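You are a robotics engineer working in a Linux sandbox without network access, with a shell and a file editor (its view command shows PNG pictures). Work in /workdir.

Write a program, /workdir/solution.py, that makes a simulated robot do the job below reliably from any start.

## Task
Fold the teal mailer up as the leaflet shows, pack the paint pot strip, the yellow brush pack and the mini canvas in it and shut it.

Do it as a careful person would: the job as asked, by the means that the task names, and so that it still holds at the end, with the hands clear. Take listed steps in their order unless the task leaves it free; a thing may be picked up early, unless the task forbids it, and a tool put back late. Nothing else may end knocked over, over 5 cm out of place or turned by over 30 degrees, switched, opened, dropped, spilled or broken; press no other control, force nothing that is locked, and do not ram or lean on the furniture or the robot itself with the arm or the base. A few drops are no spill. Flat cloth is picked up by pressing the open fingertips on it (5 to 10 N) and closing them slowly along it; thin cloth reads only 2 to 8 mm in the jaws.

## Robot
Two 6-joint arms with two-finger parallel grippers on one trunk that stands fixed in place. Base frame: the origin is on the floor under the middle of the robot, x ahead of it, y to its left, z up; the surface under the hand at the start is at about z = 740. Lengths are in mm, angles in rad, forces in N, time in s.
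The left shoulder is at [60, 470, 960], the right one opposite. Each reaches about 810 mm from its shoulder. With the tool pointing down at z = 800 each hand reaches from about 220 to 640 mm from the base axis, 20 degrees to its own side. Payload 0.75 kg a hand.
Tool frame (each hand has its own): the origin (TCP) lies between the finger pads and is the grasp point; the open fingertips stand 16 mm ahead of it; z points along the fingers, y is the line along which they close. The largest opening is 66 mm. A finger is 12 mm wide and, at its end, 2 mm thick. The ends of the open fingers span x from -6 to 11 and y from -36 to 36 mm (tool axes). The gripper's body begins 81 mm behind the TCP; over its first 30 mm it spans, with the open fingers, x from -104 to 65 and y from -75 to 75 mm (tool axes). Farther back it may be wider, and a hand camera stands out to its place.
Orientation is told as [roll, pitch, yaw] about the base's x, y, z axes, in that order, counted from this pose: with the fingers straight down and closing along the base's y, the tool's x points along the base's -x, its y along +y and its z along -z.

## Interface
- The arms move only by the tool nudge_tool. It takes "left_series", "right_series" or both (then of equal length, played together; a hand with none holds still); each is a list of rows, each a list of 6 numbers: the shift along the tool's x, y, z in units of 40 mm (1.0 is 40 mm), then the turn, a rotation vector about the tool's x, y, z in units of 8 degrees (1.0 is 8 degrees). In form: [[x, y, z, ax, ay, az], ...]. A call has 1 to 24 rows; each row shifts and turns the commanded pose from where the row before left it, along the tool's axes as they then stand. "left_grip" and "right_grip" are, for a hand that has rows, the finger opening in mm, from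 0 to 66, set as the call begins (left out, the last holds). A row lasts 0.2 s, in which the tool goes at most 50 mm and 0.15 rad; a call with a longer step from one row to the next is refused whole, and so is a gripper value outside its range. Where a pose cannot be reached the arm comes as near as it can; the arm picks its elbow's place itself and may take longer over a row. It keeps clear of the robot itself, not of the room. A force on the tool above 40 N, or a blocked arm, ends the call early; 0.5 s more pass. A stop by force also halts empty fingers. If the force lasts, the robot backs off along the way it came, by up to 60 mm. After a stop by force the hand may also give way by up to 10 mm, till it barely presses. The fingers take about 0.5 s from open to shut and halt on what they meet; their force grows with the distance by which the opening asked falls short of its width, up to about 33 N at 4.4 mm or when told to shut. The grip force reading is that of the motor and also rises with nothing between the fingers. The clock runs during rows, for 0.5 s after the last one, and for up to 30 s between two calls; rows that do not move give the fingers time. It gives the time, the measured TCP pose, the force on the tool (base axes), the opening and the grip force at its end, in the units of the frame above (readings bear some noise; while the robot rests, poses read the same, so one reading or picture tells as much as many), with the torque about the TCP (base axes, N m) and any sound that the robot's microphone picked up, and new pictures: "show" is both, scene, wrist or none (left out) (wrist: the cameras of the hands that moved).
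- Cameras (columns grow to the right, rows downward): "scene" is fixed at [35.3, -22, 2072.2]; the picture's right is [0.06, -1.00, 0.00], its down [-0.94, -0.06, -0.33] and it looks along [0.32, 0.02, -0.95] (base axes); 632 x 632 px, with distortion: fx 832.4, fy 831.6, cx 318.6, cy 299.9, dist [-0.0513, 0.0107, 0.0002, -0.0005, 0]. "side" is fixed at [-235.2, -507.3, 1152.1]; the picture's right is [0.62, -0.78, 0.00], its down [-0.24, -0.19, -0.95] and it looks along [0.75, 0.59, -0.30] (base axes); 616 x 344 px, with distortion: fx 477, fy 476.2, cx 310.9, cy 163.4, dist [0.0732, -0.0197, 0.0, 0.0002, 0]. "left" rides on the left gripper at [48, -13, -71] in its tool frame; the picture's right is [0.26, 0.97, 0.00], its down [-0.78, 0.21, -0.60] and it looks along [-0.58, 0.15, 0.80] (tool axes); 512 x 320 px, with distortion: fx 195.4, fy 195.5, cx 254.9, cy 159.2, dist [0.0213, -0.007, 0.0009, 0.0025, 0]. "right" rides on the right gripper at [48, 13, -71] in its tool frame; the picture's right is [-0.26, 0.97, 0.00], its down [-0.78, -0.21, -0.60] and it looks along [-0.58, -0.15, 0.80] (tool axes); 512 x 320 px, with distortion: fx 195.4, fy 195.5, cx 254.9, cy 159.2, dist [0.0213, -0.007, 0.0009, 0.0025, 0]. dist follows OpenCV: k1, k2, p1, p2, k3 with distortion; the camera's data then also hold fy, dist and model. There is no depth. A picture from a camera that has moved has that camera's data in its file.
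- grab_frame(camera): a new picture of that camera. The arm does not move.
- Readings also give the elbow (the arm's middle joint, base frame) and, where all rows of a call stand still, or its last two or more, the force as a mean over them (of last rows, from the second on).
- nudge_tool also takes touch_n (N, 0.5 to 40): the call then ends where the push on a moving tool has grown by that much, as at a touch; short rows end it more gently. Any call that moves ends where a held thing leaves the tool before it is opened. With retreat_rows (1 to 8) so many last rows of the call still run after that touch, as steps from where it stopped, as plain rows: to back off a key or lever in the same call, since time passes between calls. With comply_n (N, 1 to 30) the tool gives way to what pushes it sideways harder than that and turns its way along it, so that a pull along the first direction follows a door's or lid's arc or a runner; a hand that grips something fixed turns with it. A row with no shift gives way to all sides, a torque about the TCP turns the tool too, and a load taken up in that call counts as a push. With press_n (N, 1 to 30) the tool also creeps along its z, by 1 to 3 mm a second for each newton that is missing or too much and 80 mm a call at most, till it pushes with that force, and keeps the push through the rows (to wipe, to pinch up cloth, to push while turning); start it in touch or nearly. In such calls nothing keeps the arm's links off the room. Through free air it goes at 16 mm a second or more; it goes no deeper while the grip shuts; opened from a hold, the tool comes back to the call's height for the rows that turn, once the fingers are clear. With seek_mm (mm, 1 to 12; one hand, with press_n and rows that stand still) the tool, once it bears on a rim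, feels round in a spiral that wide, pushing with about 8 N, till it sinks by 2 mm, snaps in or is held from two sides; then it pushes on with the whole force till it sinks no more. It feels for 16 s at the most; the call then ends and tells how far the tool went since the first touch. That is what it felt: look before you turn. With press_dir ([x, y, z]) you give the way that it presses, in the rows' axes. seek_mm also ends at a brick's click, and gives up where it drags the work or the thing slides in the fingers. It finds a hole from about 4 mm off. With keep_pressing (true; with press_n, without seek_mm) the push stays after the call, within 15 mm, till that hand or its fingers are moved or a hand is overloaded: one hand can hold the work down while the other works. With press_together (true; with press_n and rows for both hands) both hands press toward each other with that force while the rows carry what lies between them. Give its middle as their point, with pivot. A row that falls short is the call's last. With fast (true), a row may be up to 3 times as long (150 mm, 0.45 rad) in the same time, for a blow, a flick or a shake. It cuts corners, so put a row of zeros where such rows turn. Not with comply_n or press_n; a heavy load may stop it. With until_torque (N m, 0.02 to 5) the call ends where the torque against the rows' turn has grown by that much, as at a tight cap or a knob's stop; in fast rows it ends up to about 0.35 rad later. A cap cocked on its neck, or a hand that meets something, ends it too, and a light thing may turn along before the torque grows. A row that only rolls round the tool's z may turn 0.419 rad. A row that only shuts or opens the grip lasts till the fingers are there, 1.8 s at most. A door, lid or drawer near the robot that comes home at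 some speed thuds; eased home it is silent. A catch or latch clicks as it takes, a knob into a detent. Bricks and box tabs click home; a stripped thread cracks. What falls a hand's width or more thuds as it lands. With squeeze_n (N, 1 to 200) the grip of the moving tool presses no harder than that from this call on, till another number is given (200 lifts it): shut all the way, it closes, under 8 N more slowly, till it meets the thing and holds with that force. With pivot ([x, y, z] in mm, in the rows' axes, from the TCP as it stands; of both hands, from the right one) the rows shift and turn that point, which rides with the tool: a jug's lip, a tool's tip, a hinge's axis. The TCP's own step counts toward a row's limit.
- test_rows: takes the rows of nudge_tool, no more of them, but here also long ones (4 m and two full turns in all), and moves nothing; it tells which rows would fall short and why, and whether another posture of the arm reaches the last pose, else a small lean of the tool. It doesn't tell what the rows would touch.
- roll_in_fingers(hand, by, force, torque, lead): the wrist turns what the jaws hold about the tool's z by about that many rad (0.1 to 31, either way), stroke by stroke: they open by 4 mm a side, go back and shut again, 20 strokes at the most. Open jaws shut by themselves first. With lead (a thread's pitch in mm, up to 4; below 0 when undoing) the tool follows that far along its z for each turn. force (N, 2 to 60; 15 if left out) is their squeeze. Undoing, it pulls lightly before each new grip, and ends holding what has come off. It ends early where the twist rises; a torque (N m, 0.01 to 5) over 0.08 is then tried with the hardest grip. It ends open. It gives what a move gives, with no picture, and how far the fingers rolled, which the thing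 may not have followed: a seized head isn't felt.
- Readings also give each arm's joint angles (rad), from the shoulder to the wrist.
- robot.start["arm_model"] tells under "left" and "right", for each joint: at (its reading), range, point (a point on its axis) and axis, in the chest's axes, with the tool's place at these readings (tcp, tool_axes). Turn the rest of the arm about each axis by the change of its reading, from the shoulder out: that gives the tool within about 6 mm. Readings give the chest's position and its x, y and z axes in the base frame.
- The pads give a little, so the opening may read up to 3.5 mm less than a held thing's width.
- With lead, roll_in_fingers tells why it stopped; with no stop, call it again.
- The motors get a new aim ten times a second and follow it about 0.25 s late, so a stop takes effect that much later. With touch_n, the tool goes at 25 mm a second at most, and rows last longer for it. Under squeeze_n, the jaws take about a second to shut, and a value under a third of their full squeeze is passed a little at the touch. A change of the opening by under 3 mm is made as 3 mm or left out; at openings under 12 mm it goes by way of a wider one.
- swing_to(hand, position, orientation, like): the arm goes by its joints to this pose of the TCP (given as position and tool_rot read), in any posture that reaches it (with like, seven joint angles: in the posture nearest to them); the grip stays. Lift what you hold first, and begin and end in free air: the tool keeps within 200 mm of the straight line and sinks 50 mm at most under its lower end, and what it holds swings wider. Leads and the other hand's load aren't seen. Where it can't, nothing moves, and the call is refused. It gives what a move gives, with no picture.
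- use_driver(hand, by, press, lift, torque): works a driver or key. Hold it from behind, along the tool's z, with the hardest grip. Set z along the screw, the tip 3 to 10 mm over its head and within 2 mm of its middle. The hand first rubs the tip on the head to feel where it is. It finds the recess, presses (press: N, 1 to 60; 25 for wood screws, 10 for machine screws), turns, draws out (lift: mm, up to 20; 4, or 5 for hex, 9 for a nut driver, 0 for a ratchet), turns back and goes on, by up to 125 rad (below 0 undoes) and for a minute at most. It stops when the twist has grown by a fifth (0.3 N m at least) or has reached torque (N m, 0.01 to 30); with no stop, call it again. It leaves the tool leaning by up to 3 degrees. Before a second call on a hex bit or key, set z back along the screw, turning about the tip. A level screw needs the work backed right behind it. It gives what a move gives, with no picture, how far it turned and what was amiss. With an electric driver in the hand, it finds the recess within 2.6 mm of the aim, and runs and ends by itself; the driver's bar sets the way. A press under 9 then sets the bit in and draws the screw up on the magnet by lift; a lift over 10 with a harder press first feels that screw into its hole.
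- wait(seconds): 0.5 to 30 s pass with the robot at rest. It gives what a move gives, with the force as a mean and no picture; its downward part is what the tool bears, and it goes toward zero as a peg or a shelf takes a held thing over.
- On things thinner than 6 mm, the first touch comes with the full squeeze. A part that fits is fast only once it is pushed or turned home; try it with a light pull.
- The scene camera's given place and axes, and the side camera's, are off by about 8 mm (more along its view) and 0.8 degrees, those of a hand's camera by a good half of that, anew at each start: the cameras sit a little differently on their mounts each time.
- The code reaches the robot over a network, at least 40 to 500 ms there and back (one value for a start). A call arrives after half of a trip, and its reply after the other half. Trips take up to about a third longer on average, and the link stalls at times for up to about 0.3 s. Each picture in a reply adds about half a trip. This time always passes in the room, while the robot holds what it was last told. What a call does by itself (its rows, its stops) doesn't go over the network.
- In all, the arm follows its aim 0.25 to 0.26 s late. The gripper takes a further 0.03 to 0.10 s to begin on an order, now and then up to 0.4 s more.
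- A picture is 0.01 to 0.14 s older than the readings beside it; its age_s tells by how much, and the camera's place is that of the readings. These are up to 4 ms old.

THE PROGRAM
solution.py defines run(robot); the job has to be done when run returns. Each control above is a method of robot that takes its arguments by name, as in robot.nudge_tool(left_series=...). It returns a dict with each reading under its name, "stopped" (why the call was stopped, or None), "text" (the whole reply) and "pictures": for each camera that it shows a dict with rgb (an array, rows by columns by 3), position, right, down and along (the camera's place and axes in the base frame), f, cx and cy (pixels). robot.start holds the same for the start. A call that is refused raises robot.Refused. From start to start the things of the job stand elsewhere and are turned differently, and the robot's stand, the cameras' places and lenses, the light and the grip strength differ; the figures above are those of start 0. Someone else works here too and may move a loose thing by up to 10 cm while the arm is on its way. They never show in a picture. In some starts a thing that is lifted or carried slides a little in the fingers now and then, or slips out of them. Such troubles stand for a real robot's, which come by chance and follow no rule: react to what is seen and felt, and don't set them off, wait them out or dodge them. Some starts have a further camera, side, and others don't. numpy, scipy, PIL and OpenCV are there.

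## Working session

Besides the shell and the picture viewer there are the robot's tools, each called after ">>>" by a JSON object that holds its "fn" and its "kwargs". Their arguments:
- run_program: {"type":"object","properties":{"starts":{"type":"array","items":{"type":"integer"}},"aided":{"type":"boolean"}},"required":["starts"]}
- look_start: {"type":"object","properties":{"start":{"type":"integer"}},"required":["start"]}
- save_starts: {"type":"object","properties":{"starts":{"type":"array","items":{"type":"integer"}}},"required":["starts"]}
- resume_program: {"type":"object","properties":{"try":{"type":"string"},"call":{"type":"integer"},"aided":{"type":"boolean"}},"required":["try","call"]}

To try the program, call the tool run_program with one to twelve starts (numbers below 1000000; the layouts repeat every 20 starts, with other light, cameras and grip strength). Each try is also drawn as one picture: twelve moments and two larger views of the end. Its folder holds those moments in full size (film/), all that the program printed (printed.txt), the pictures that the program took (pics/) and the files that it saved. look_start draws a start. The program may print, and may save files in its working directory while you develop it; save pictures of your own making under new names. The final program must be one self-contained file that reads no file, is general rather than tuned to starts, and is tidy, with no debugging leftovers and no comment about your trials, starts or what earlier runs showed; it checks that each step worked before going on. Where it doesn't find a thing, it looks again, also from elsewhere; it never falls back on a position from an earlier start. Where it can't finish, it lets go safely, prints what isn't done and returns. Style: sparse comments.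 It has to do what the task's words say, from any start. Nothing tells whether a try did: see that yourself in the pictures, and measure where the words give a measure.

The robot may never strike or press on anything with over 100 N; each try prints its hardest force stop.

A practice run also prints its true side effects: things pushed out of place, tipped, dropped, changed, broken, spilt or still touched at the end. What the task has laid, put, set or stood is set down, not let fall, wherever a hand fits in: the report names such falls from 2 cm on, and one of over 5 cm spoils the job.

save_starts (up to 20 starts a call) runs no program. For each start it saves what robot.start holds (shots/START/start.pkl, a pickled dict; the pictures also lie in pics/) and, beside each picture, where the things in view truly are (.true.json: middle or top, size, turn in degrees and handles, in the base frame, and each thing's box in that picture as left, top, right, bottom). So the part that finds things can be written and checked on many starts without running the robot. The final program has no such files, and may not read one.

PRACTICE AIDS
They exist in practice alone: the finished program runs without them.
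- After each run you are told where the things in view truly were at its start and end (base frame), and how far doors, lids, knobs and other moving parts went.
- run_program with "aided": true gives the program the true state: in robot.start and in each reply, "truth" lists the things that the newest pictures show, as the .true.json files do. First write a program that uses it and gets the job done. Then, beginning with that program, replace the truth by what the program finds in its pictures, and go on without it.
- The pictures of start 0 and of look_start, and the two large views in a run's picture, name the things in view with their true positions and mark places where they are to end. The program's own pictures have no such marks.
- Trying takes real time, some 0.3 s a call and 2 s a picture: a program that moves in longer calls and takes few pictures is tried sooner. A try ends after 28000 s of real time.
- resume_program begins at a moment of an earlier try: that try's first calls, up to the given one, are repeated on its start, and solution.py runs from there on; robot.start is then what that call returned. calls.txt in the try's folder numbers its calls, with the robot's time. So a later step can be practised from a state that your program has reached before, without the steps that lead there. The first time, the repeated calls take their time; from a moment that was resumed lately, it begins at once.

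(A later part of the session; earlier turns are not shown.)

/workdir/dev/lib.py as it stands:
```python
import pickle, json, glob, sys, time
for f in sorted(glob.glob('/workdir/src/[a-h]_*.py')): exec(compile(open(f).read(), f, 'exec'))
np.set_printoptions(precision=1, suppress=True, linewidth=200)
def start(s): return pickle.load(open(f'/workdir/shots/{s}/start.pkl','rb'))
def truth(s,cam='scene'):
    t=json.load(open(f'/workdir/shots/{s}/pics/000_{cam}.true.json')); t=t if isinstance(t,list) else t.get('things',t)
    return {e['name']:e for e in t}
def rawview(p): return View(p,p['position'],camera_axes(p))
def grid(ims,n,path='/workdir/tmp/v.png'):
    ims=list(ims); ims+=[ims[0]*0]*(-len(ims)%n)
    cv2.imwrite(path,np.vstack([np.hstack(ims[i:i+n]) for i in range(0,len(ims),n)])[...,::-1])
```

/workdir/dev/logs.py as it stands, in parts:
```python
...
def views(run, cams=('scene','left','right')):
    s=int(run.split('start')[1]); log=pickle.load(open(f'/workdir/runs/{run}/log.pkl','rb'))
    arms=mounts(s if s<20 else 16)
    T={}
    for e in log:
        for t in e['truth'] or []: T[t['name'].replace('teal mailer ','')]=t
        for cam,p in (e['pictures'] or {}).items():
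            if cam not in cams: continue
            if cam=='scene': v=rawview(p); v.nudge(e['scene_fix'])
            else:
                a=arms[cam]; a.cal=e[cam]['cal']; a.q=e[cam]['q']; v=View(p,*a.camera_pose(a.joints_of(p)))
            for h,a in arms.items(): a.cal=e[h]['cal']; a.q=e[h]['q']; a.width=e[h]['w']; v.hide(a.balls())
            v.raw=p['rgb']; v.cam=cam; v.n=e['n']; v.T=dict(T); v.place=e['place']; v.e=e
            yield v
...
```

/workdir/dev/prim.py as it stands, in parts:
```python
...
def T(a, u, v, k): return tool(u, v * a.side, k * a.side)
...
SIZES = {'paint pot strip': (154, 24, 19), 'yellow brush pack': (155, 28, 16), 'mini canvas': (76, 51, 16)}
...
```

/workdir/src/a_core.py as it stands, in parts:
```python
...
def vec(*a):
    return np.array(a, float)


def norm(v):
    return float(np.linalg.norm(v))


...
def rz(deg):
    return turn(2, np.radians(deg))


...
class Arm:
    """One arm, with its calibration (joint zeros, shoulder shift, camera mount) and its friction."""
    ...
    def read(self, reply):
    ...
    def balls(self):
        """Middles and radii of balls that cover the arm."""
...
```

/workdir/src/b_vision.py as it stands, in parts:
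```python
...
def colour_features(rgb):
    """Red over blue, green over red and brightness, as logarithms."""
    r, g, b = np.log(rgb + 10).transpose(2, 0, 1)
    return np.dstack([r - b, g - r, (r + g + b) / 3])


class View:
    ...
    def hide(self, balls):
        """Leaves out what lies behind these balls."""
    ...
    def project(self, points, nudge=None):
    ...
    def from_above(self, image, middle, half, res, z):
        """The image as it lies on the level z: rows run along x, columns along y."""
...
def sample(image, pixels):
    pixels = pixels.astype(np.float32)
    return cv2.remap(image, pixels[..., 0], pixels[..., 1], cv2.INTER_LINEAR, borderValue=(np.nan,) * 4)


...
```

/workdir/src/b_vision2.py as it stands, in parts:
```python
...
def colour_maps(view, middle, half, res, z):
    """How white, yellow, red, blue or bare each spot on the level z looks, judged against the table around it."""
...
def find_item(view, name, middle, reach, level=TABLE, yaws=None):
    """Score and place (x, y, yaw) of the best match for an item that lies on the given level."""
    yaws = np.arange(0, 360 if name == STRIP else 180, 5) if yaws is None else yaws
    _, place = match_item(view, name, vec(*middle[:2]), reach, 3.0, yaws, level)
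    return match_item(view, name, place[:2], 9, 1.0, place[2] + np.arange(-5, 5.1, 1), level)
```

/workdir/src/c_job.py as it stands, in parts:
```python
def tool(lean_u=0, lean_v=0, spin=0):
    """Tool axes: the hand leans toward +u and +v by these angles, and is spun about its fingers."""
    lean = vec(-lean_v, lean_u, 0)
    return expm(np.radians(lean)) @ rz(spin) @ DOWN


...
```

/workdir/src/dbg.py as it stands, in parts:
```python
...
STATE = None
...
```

View /workdir/tmp/v.png

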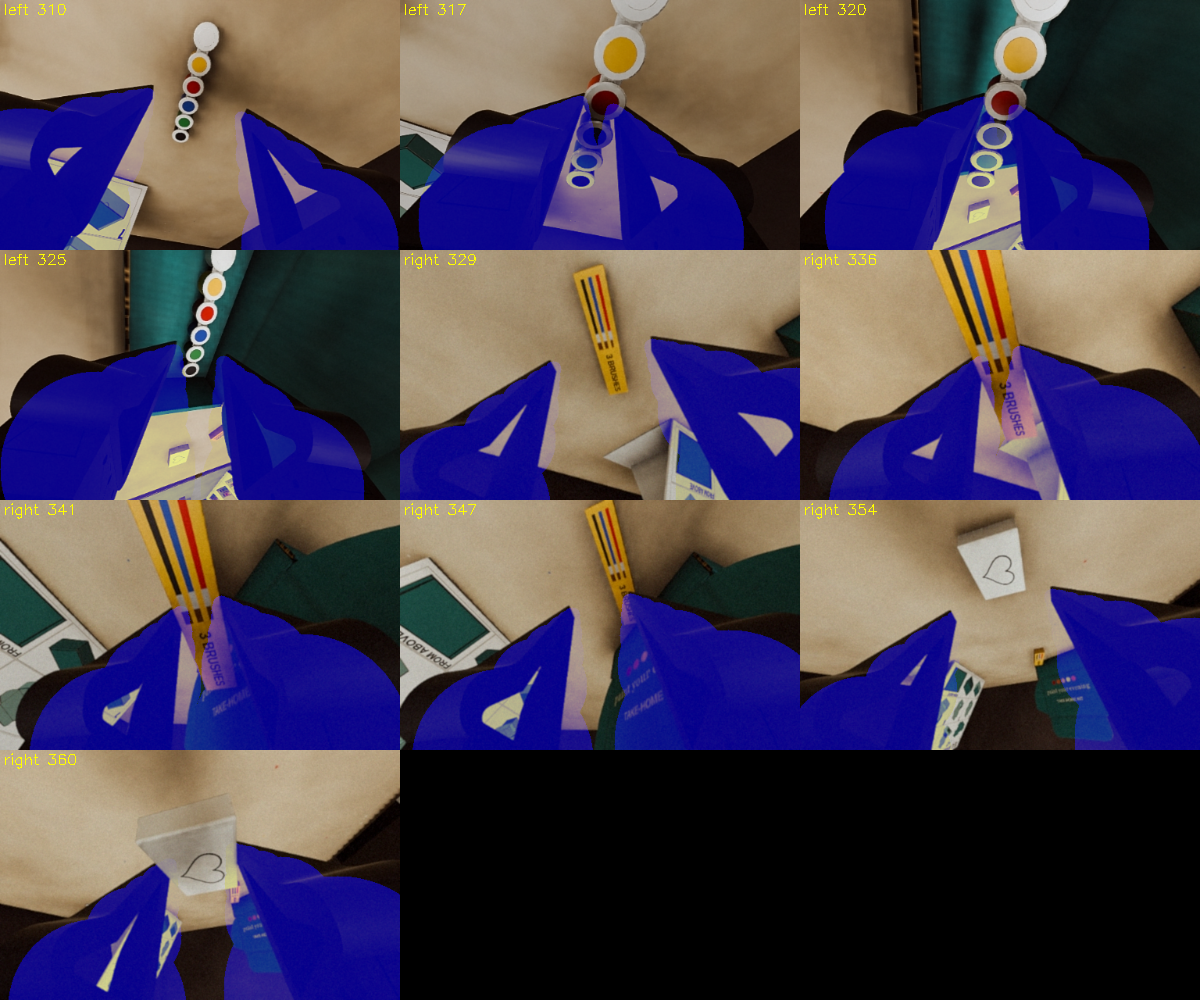

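```bash
cd /workdir && sed -i "s/a.width=e\[h\]\['w'\]; v.hide(a.balls())/a.width=e[h]['w']; v.hide(a.balls() if h!=cam else [])/" dev/logs.py && cat > tmp/t2.py <<'E'
exec(open('/workdir/dev/logs.py').read())
exec(open('/workdir/runs/053_start16/state_tray.txt').read()); fix=pickle.loads(zlib.decompress(base64.b64decode(STATE)))['job']['fix']
def tp(t): return vec(*(rz(fix[2])[:2,:2]@t['centre'][:2]+fix[:2]),t['yaw']+fix[2])
ims=[]
for v in views('059_start16'):
    for name in SIZES:
        if name not in [t['name'] for t in v.e['truth']]: continue
        t=v.T[name]; P=tp(t)
        if v.cam!='scene' and norm(P[:2]-v.c[:2])>150: continue
        t0=time.time(); lvl=t['centre'][2]-SIZES[name][2]/2
        s,p=find_item(v,name,P+vec(20,-30,0),110,lvl)
        print(v.cam,v.n,name,'%.2f'%s,rz(-P[2])[:2,:2]@(p-P)[:2],'%.1f'%((p[2]-P[2]+90)%180-90),'z',lvl,t['tilt'],'%.1fs'%(time.time()-t0))
E
python3 tmp/t2.py
cat > tmp/t3.py <<'E'
exec(open('/workdir/dev/logs.py').read())
for s in range(20):
    st=start(s); T=truth(s); v=rawview(st['pictures']['scene'])
    for h in ('left','right'): v.hide(Arm(h,st).balls())
    o='%2d f%d '%(s,v.lens['f'])
    for name in SIZES:
        sc,p=find_item(v,name,vec(480,0),560)
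        if name in T:
            P=T[name]['centre']; sc2,p2=find_item(v,name,vec(*P[:2]),30)
            o+='| %.2f %s'%(sc2,'ok          ' if norm(p[:2]-p2[:2])<6 else '%.2f %d,%d'%(sc,*p[:2]))
        else: o+='| hidden %.2f %d,%d'%(sc,*p[:2])
    print(o)
E
python3 tmp/t3.py
```

```text
left 310 paint pot strip 0.88 [1.3 1.8] 0.5 z 739.5 0 0.3s
left 317 paint pot strip 0.45 [1.3 1.8] 0.5 z 850.5 0 0.3s
left 320 paint pot strip 0.53 [-0.9 -2. ] -0.5 z 815.5 22 0.3s
scene 321 paint pot strip 0.09 [-3.  -0.1] 0.5 z 815.5 22 0.3s
scene 321 yellow brush pack 0.67 [ 1.3 -1.5] -0.5 z 740.0 0 0.1s
scene 321 mini canvas 0.88 [-4.1 -1.8] 0.5 z 740.0 0 0.0s
left 325 paint pot strip 0.77 [1. 1.] 0.5 z 742.5 0 0.3s
scene 327 paint pot strip 0.62 [0.9 2. ] 0.5 z 742.5 0 0.3s
scene 327 yellow brush pack 0.67 [ 1.3 -1.5] -0.5 z 740.0 0 0.1s
scene 327 mini canvas 0.87 [-3.1 -1.9] 0.5 z 740.0 0 0.0s
right 329 yellow brush pack 0.68 [ 4.9 -1.2] 0.5 z 740.0 0 0.1s
right 329 mini canvas 0.04 [ -52.9 -111.8] 33.5 z 740.0 0 0.0s
right 336 yellow brush pack 0.41 [ 6.1 -2.7] 0.5 z 838.0 1 0.1s
right 336 mini canvas 0.04 [ -38.9 -135.4] 37.5 z 740.0 0 0.0s
right 341 yellow brush pack 0.27 [17.  -1.6] -2.5 z 852.0 8 0.1s
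scene 342 paint pot strip 0.65 [-1.4  0.2] 0.5 z 743.5 0 0.3s
scene 342 yellow brush pack 0.06 [-149.2   81.1] -30.5 z 852.0 8 0.1s
scene 342 mini canvas 0.89 [-4.1 -1.8] 0.5 z 740.0 0 0.0s
right 347 yellow brush pack 0.51 [-1. -2.] -1.5 z 740.0 0 0.1s
scene 349 paint pot strip 0.57 [0. 0.] 0.5 z 742.5 0 0.3s
scene 349 yellow brush pack 0.27 [-3. -1.] -3.5 z 740.0 0 0.1s
scene 349 mini canvas 0.87 [-4.1 -1.8] 0.5 z 740.0 0 0.0s
right 354 mini canvas 0.90 [-0.1 -2. ] -0.5 z 740.0 0 0.0s
right 360 mini canvas 0.06 [ 39.2 -88.8] -66.5 z 852.0 1 0.0s
 0 f832 | 0.00 0.38 751,-194| 0.47 ok          | 0.69 0.71 780,-187
 1 f820 | 0.00 0.38 833,-88| 0.35 ok          | 0.03 0.69 857,-70
 2 f510 | 0.57 ok          | 0.29 ok          | 0.14 0.70 793,-100
 3 f739 | 0.76 ok          | 0.36 ok          | 0.94 ok          
 4 f766 | 0.71 ok          | 0.07 0.28 870,395| 0.49 0.67 763,-99
 5 f572 | 0.81 ok          | 0.52 ok          | 0.86 ok          
 6 f496 | 0.65 ok          | 0.53 ok          | -0.03 0.23 807,162
 7 f591 | 0.03 0.38 708,-162| 0.14 0.14 555,-402| 0.93 ok          
 8 f445 | 0.10 0.14 1039,-4| 0.46 ok          | 0.03 -0.34 143,261
 9 f825 | 0.72 ok          | 0.05 0.07 964,-476| 0.97 ok          
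10 f704 | 0.05 0.09 1003,-137| 0.22 ok          | 0.02 -0.01 147,141
11 f535 | 0.74 ok          | 0.40 0.55 912,298| 0.14 0.68 854,-207
12 f555 | 0.26 ok          | 0.50 0.57 878,360| 0.80 ok          
13 f577 | 0.79 ok          | 0.48 ok          | 0.92 ok          
14 f527 | 0.68 ok          | 0.03 0.07 1019,303| 0.87 ok          
15 f518 | 0.51 ok          | 0.04 0.07 999,465| 0.01 -0.15 934,309
16 f516 | 0.18 0.39 677,274| 0.65 ok          | 0.14 0.69 756,-69
17 f556 | 0.72 ok          | 0.53 ok          | 0.03 0.56 806,-216
18 f590 | 0.00 0.37 707,-153| 0.52 ok          | 0.20 0.69 759,263
19 f423 | 0.54 ok          | 0.62 ok          | 0.03 0.43 141,123
```

```bash
cd /workdir && cat > tmp/t4.py <<'E'
exec(open('/workdir/tmp/t2.py').read().split('ims=[]')[0])
ims=[]
for v in views('059_start16',('right',)):
    if v.n not in (329,336,354,360): continue
    name=BRUSHES if v.n<350 else CANVAS; t=v.T[name]; P=tp(t); z=t['centre'][2]+8
    im=np.uint8(np.nan_to_num(v.from_above(v.rgb,P,100,200/299,z))); m=colour_maps(v,P,100,200/299,z)
    L,W,_=SIZES[name]; c=np.array([[1,1],[1,-1],[-1,-1],[-1,1]])*[L/2,W/2]@rz(P[2])[:2,:2].T*1.495+149.5
    im2=np.uint8(np.dstack([m['yellow']+m['white'],m['bare']*.4+m['white'],m['blue']+m['red']+m['white']]).clip(0,1)*255)
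    for i in (im,im2): cv2.polylines(i,[np.int32(c[:,::-1])],True,(255,0,255)); ims.append(i)
grid(ims,4)
for s in range(20):
    st=start(s); T=truth(s); v=rawview(st['pictures']['scene'])
    t=T.get(BRUSHES)
    if t:
        a=rz(t['yaw'])[:,0]; pts=np.array([vec(*t['centre'])+vec(0,0,8)+a*k for k in range(-70,70,2)])
        sc,p=find_item(v,BRUSHES,vec(*t['centre'][:2]),30)
        pts=pts+vec(*(p[:2]-t['centre'][:2]),0)
        f=colour_features(sample(v.rgb,v.project(pts)[None]))[0]-v.table
        if sc>.25: print(s,'%.2f'%sc,np.round(np.percentile(f,[20,50,80],axis=0).T.ravel()*100))
E
python3 tmp/t4.py
```

```text
0 0.47 [-13.  31.  71. -15.  -7.   2. -26.  -3.   7.]
2 0.29 [ 11.  13.  35. -29.  -3.  -2.   5.  21.  25.]
3 0.56 [ -7.  63. 108. -17. -12.   1. -44. -11.  -0.]
5 0.52 [-15.  48. 115. -19. -10.   1. -56. -26. -20.]
6 0.53 [ -5.  54.  86. -16. -12.  -1. -40. -28. -20.]
8 0.46 [  -3.   49.   72.  -16.  -14.   -8. -108.  -21.   -5.]
9 0.35 [-16.  10. 114. -16.  -8.  -1. -94. -56. -33.]
10 0.33 [ -4.  32.  55. -14.  -9.  -1. -37.  -1.   5.]
11 0.40 [ -3.  36.  57. -13. -10.  -5. -20.  -3.   5.]
12 0.64 [  1.  74. 130. -23. -14.  -5. -70. -30. -26.]
13 0.48 [-16.  61. 131. -19. -10.   2. -60. -21. -12.]
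15 0.46 [ -1.  43.  71. -17. -11.  -4. -37.  -8.   1.]
16 0.66 [  8.  56. 105. -16. -12.  -8. -34.   2.  11.]
17 0.53 [-17.  49.  90. -18. -10.   3. -42. -28. -17.]
18 0.61 [ -7.  71. 122. -18. -12.  -3. -56. -26. -10.]
19 0.62 [ 20.  42.  55. -19. -13. -11.  -0.   8.  15.]
```

View /workdir/tmp/v.png

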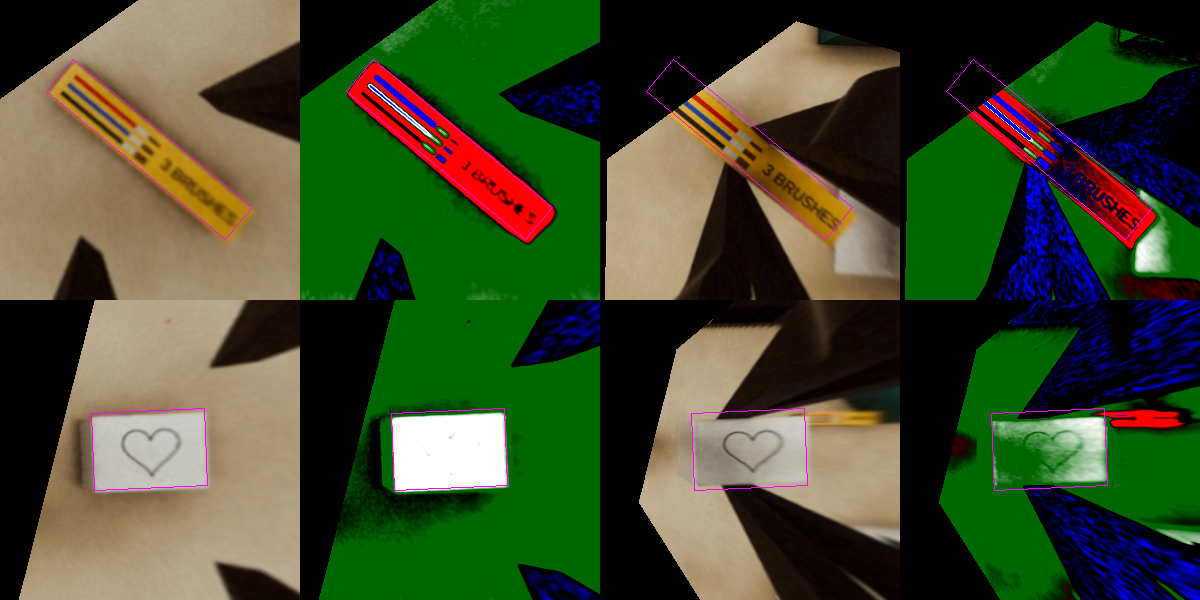

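```bash
cd /workdir && cat > tmp/t5.py <<'E'
exec(open('/workdir/dev/logs.py').read())
for s in range(20):
    st=start(s); T={}
    for cam in ('scene','left','right','side'):
        try: T.update(truth(s,cam))
        except FileNotFoundError: pass
    o='%2d '%s
    for name in SIZES:
        if name not in T: o+='| --- '; continue
        c=vec(*T[name]['centre'][:2],745); yaw=T[name]['yaw']; sh=vec(60,470*np.sign(c[1]),960)
        best=None
        for ac in sorted(range(-36,37,3),key=abs):
            for al in sorted(range(-39,40,3),key=abs):
                R=rz(yaw)@tool(al,ac)
                if norm(c-R[:,2]*215.7-sh)<585: best=al,ac; break
            if best: break
        o+='| %4d %4d %4d d%3d %-10s'%(*c[:2],yaw,norm((c-sh)[:2]),best)
    L=[t for n,t in T.items() if 'leaf' in n]
    print(o,[ (t['centre'],t['yaw']) for t in L][:1])
print(T[STRIP]); print([n for n in T if 'teal' not in n])
E
python3 tmp/t5.py; grep -h "pinch\|clasp\|took" runs/0[45]*/lines.txt | cut -c1-110 | tail -12
```

```text
 0 |  504  285  -47 d481 (0, 0)    |  616 -268  -93 d591 (6, 0)    |  518 -208   -7 d527 (0, 0)     []
 1 |  431  335  106 d394 (0, 0)    |  459 -357  -81 d414 (0, 0)    |  427 -202  117 d454 (0, 0)     []
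 2 |  494  516  -46 d436 (0, 0)    |  499 -297  -10 d471 (0, 0)    |  484 -188 -170 d509 (0, 0)     []
 3 |  469  351  -97 d425 (0, 0)    |  486 -291  137 d462 (0, 0)    |  326 -336  -29 d297 (0, 0)     []
 4 |  355  326 -169 d328 (0, 0)    |  410 -327   97 d378 (0, 0)    |  550 -226    8 d547 (0, 0)     []
 5 |  654  282 -146 d623 (18, 0)   |  612 -151  -59 d637 (0, -15)  |  430 -272  -96 d419 (0, 0)     []
 6 |  722  313  153 d680 (30, 0)   |  577 -181 -154 d592 (3, 0)    |  369 -283 -173 d361 (0, 0)     []
 7 |  402  263   17 d399 (0, 0)    |  558 -398  -39 d503 (0, 0)    |  417 -304  -58 d393 (0, 0)     []
 8 |  534  475  169 d474 (0, 0)    |  481 -166  -77 d519 (0, 0)    |  264 -251   25 d299 (0, 0)     []
 9 |  527  271 -125 d507 (0, 0)    |  523 -327   -6 d484 (0, 0)    |  280 -337 -174 d257 (0, 0)     []
10 |  467  305   61 d439 (0, 0)    |  518 -186   -9 d538 (0, 0)    |  357 -305  -34 d339 (0, 0)     []
11 |  575  341   90 d530 (0, 0)    |  560 -404  131 d504 (0, 0)    |  398 -308 -141 d374 (0, 0)     []
12 |  393  249   18 d399 (0, 0)    |  641 -304   74 d604 (-12, 0)  |  417 -490  -69 d357 (0, 0)     []
13 |  467  380   76 d416 (0, 0)    |  541 -344  149 d497 (0, 0)    |  347 -329 -162 d319 (0, 0)     []
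14 |  659  412  -35 d601 (-6, 0)   |  571 -391   98 d517 (0, 0)    |  368 -245  -81 d381 (0, 0)     []
15 |  453  234   29 d458 (0, 0)    |  379 -378   47 d332 (0, 0)    |  426 -247  -86 d428 (0, 0)     []
16 |  442  382   10 d392 (0, 0)    |  593 -249   50 d577 (0, 0)    |  454 -358   92 d409 (0, 0)     []
17 |  580  298  110 d547 (0, 0)    |  451 -267 -103 d440 (0, 0)    |  258 -238  177 d305 (0, 0)     []
18 |  330  306  127 d315 (0, 0)    |  543 -291   88 d515 (0, 0)    |  455 -252 -152 d451 (0, 0)     []
19 |  468  399  -19 d414 (0, 0)    |  644 -223  118 d634 (0, 15)   |  286 -345  155 d258 (0, 0)     []
{'name': 'paint pot strip', 'centre': [468.0, 399.0, 749.0], 'size': [154.0, 24.0, 19.0], 'yaw': -19.0, 'tilt': 0, 'foot_top_z': [740.0, 759.0], 'box': [251, 117, 304, 125]}
['paint pot strip', 'yellow brush pack', 'mini canvas']
182 clasp L [-61.4  49.5  21. ] e[-0.2 -0.   0. ] F[ 3 -2 18] w2 | box [-0.9 -2.   0. ] t0 z1 bw=86 fw=90 lbe=
215 clasp R [-62.9 -50.   20.2] e[ 0.1 -0.8  0.3] F[-2 -3 18] w2 | box [-0.9 -1.1  0. ] t0 z1 bw=90 fw=90 lfe=
278 clasp L [-61.6  50.4  19. ] e[-1.3  0.4 -0.6] F[ 2 -1 18] w2 | box [-1.  -0.1  0. ] t0 z1 bw=88 fw=90 liw=
314 clasp R [-59.5 -49.2  30.6] e[ 0.3 -0.2  0.1] F[ 0 -2 19] w2 | box [3.  0.2 0. ] t0 z1 
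318 pinch L [ 62.2  57.6 202.7] e[ 0.7 -0.4  0.8] F[-4  3  1] w2 | box [3.  0.2 0. ] t0 z1 llw=4 lid=2 tf=-1
348 clasp L [-60.4  49.5  29.3] e[-0.6  1.1 -1. ] F[ 0  0 18] w2 | box [-0.1  1.   0. ] t0 z1 llw=76 lid=-1
369 clasp L [-61.6  50.   29.9] e[-0.1 -0.  -0.1] F[ 1 -1 17] w2 | box [-1.  -0.1  0. ] t0 z1 llw=73 lid=-1 rl
391 clasp R [-61.6 -49.8  29. ] e[ 0.4 -0.3  0.1] F[ 0 -1 20] w2 | box [0. 0. 0.] t0 z1 llw=73 lid=-1 rlw=95
315 took L [  7.8 341.2   3.9] e[-0.3  0.3 -1.1] F[0 0 3] w23 | box [0. 0. 0.] t0 z0 llw=4
334 took R [ 193.4 -249.6    4.7] e[ 0.1  0.7 -0.3] F[-4 -2  3] w26 | box [0. 0. 0.] t0 z0 tf=-1
358 took R [ 453.3 -229.7    6.2] e[ 0.8  0.9 -1.4] F[-1 -2  2] w44 | box [0. 0. 0.] t0 z0 llw=4 lid=-1 rlw=1 
```

```bash
cd /workdir && python3 - <<'E'
import pickle,zlib,base64
for f in ('runs/051_start16/state_ears.txt','runs/053_start16/state_tray.txt','runs/058_start16/state_low.txt'):
    exec(open(f).read()); T=pickle.loads(zlib.decompress(base64.b64decode(STATE)))['job']['T']
    print({k:v['now'] for k,v in T.items() if 'now' in v})
E
grep -h "SOUND\|STOP" runs/04[4-9]*/lines.txt runs/05*/lines.txt | cut -c1-170 | sort -k2 | uniq -f1 -c | head -20; cat runs/046_start16/lines.txt | head -20 | cut -c1-150; cat runs/058_start16/lines.txt | cut -c1-150
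```

```text
{'left wall top': -0.1, 'left inner wall': 0.1, 'left outer wall': 0.1, 'left back ear': 80.3, 'left front ear': 80.8, 'left lid wing': 4.5, 'back wall': 90.3, 'right wall top': 0.4, 'right inner wall': 0.1, 'right outer wall': 0.0, 'right back ear': 83.1, 'right front ear': 81.3, 'right lid wing': 0.3, 'front wall': 90.1, 'lid': 0.1, 'tuck flap': -1.0}
{'left wall top': 81.4, 'left inner wall': 97.9, 'left outer wall': 89.6, 'left back ear': 89.5, 'left front ear': 89.5, 'left lid wing': 4.4, 'back wall': 89.3, 'right wall top': 80.9, 'right inner wall': 98.3, 'right outer wall': 89.6, 'right back ear': 89.5, 'right front ear': 89.5, 'right lid wing': 0.2, 'front wall': 89.7, 'lid': 0.2, 'tuck flap': -0.9}
{'left wall top': 81.6, 'left inner wall': 97.6, 'left outer wall': 89.6, 'left back ear': 89.5, 'left front ear': 89.5, 'left lid wing': 91.1, 'back wall': 91.1, 'right wall top': 81.2, 'right inner wall': 98.0, 'right outer wall': 90.4, 'right back ear': 89.5, 'right front ear': 89.9, 'right lid wing': 95.1, 'front wall': 90.2, 'lid': 51.5, 'tuck flap': 62.6}
      2 259 SOUND heard: click, click
      1 124 STOP stopped in row 12 (right hand): the force on the tool passed its limit at 42 N (the readings are from after the stop); the commanded pose is now the measured one
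      1 158 STOP stopped in row 4 (left hand): the force on the tool passed its limit at 40 N (the readings are from after the stop); the commanded pose is now the measured one |
      1 123 STOP stopped in row 4 (right hand): the force on the tool passed its limit at 57 N (the readings are from after the stop); the commanded pose is now the measured one 
      1 343 STOP stopped in row 9 (right hand): the force on the tool passed its limit at 40 N (the readings are from after the stop); the commanded pose is now the measured one 
103 back 146 f 5.7 lag 7.4 L [-14.3 114.5  73. ] e[7.  2.9 3.8] F[4 1 3] w2 | box [-3.  4. -1.] t0 z0 bw=138 lbe=-2
106 flat 148 F 4 now 141.6 R [ 27.5 -21.2  31. ] e[ 5.6 -1.2  2.4] F[ 3  0 10] w0 | box [-4.  4. -1.] t0 z0 bw=142 lbe=-13 rbe=-13
107 flat 154 F 11 now 145.2 R [ 25.9 -21.2  28.7] e[ 6.6 -1.2  4.4] F[ 4 -1 16] w0 | box [-4.  4. -1.] t0 z0 bw=146 lbe=-21 rbe=-21
108 flat 162 F 21 now 151.2 R [ 23.6 -21.5  24.6] e[ 7.1 -1.5  6.4] F[ 3 -2 26] w0 | box [-4.  4. -1.] t0 z0 bw=152 lbe=-38 rbe=-38
109 flat 162 F 28 now 158.9 R [ 20.8 -21.5  19.4] e[ 4.2 -1.5  1.2] F[ 5  2 26] w0 | box [-4.  4. -1.] t0 z0 bw=160 lbe=-66 rbe=-66
110 flat 162 F 28 now 161.2 R [ 20.2 -21.6  17.6] e[ 3.7 -1.6 -0.6] F[ 4  1 24] w0 | box [-4.  4. -1.] t0 z0 bw=162 lbe=-76 rbe=-76
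112 snap box [-5.  3. -1.] t0 z0 bw=162 lbe=-79 rbe=-79
116 back 86 f 0.0 lag -0.5 L [ 67.3 115.6 104.4] e[-0.7  1.7 -3.2] F[ 3 -1 -3] w2 | box [-7.  4. -4.] t2 z5 bw=86 lbe=-44
119 snap box [-7.  4. -3.] t0 z0 lbe=-44
119 checkpoint back
128 slid L [-15.2 189.9   5. ] e[-2.6 -1.8 -0. ] F[-8  3 12] w0 | R [ -11.3 -193.     3.9] e[-0.3 -0.2  0.5] F[-8 -3 11] w0 | box [-10.8  -3.6   0.5] 
130 up box [-9.8 -3.5  0.5] t0 z0 lbe=-44 rbe=-44
136 hold R [  18.7 -129.     4.4] e[ 0.1 -0.1 -0. ] F[ 1  0 24] w0 | box [-0.  1.  0.] t0 z0 bw=86 lfe=1 rbe=-44
143 in L [-101.1  -81.6    6.4] e[1.2 0.4 0.4] F[-12   7  14] w38 | box [-0.  1.  0.] t0 z0 bw=86 lfe=1 rbe=-44
147 peel 60 f 10.2 lag 0.5 L [-72.6 -82.5  57.3] e[-0.7 -0.9  0.2] F[-12  11   9] w38 | box [2. 1. 0.] t1 z3 bw=86 fw=59 lfe=1 rbe=-44 row=1
148 off box [2. 1. 0.] t0 z0 bw=86 fw=28 lfe=1 rbe=-44
155 front 140 f 8.9 lag 1.8 L [-15.2 -65.1  40. ] e[-3.5 -0.6 -0.9] F[-7  4 12] w37 | box [ 4.  2. -1.] t0 z0 bw=86 fw=139 lfe=-3 rbe=-44 rfe=-4
156 flat 150 F 12 now 143.0 L [-12.8 -67.2  37. ] e[-6.  -2.7  2.5] F[-10  15  21] w35 | box [ 5. -0. -1.] t0 z0 bw=86 fw=144 lfe=-14 rbe=-44 rfe=-14
157 flat 156 F 20 now 146.4 L [-11.5 -67.   34.9] e[-7.  -2.5  4.6] F[-10   9  28] w35 | box [ 5. -0. -1.] t0 z0 bw=86 fw=148 lfe=-25 rbe=-44 rfe=-25
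158 STOP stopped in row 4 (left hand): the force on the tool passed its limit at 40 N (the readings are from after the stop); the commanded pose is no
411 pin R [  14.1 -100.4   64.3] e[-0.9 -0.9  0.3] F[ 0 -1 20] w0 | box [0.9 1.1 0. ] t0 z0 llw=91 lid=-1 rlw=95
414 top L [ 61.3  -9.7 182.8] e[-1.3  0.3 -0.2] F[ 1  1 15] w0 | box [-0.1  1.   0. ] t0 z0 llw=91 lid=4 rlw=95 tf=65
415 lid 12 f 3.0 lag -3.8 L [ 33.4  -9.7 178.1] e[-3.4  0.3 -2.3] F[ 4 -3  9] w0 | box [0.9 1.1 0. ] t0 z0 llw=91 lid=16 rlw=95 tf=65
416 lid 26 f 1.5 lag 1.2 L [ 12.4  -9.6 169.9] e[ 1.8  0.4 -1. ] F[ 5 -3  4] w0 | box [0.9 1.1 0. ] t0 z0 llw=91 lid=26 rlw=95 tf=65
417 lid 45 f 1.9 lag 0.4 L [-18.4  -8.8 147.2] e[ 1.3  1.2 -0.7] F[ 5 -5  0] w0 | box [0.9 1.1 0. ] t0 z0 llw=91 lid=45 rlw=95 tf=65
418 lid 65 f 2.1 lag 0.5 L [-41.5  -8.9 114.1] e[0.6 1.1 0.3] F[1 1 3] w0 | box [0.9 1.1 0. ] t0 z0 llw=91 lid=64 rlw=95 tf=65
419 lid 84 f 2.3 lag 0.6 L [-52.4  -8.5  76.4] e[0.2 1.5 0.6] F[ 1 -1  3] w0 | box [0.9 1.1 0. ] t0 z0 llw=91 lid=83 rlw=95 tf=64
421 snap box [0.9 1.1 0. ] t0 z0 llw=91 lid=84 rlw=95 tf=64
422 lid 42 f 0.0 lag -0.2 L [-15.4  -8.7 152. ] e[ 0.   1.3 -0.2] F[-4  3  0] w0 | box [0.9 1.1 0. ] t0 z0 llw=91 lid=52 rlw=95 tf=63
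424 snap box [0.9 1.1 0. ] t0 z0 llw=91 lid=52 rlw=95 tf=63
424 checkpoint low
427 shut 1 L [-48.2 -30.3 115.2] e[-3.7 -0.3  0.4] F[-5  7  2] w33 | box [0.9 1.1 0. ] t0 z0 llw=91 lid=58 rlw=95 tf=78
429 shut 2 L [-34.6 -34.8 110.7] e[-6.3 -4.8  2.9] F[-6  5  3] w34 | box [0.9 1.1 0. ] t0 z0 llw=91 lid=59 rlw=95 tf=102
431 shut 3 L [-38.5 -34.6  92.8] e[-5.  -4.6  2.8] F[-3 -2  3] w33 | box [0.9 1.1 0. ] t0 z0 llw=91 lid=68 rlw=95 tf=104
433 shut 4 L [-43.1 -34.1  73.3] e[-4.1 -4.1  2.8] F[ 0 -2  4] w32 | box [0.9 1.1 0. ] t0 z0 llw=91 lid=80 rlw=95 tf=97
433 checkpoint in
435 turned L [-48.8 -28.4  78.2] e[-0.4  1.6 -1.1] F[-4  6  2] w32 | box [1.9 2.1 0. ] t0 z0 llw=91 lid=80 rlw=95 tf=97
438 down L [-58.9 -25.4  57.4] e[ 0.9  4.6 -2.5] F[-1  4 10] w44 | box [1.9 2.1 0. ] t0 z0 llw=91 lid=91 rlw=95 tf=88
440 down L [-59.  -25.5  57.3] e[ 0.7  4.5 -1.6] F[-2  5 19] w45 | box [1.9 2.1 0. ] t0 z0 llw=91 lid=91 rlw=95 tf=88
443 snap box [1.9 2.1 0. ] t0 z0 llw=91 lid=91 rlw=95 tf=88
448 snap box [1.9 2.1 0. ] t0 z0 llw=91 lid=91 rlw=95 tf=88
```

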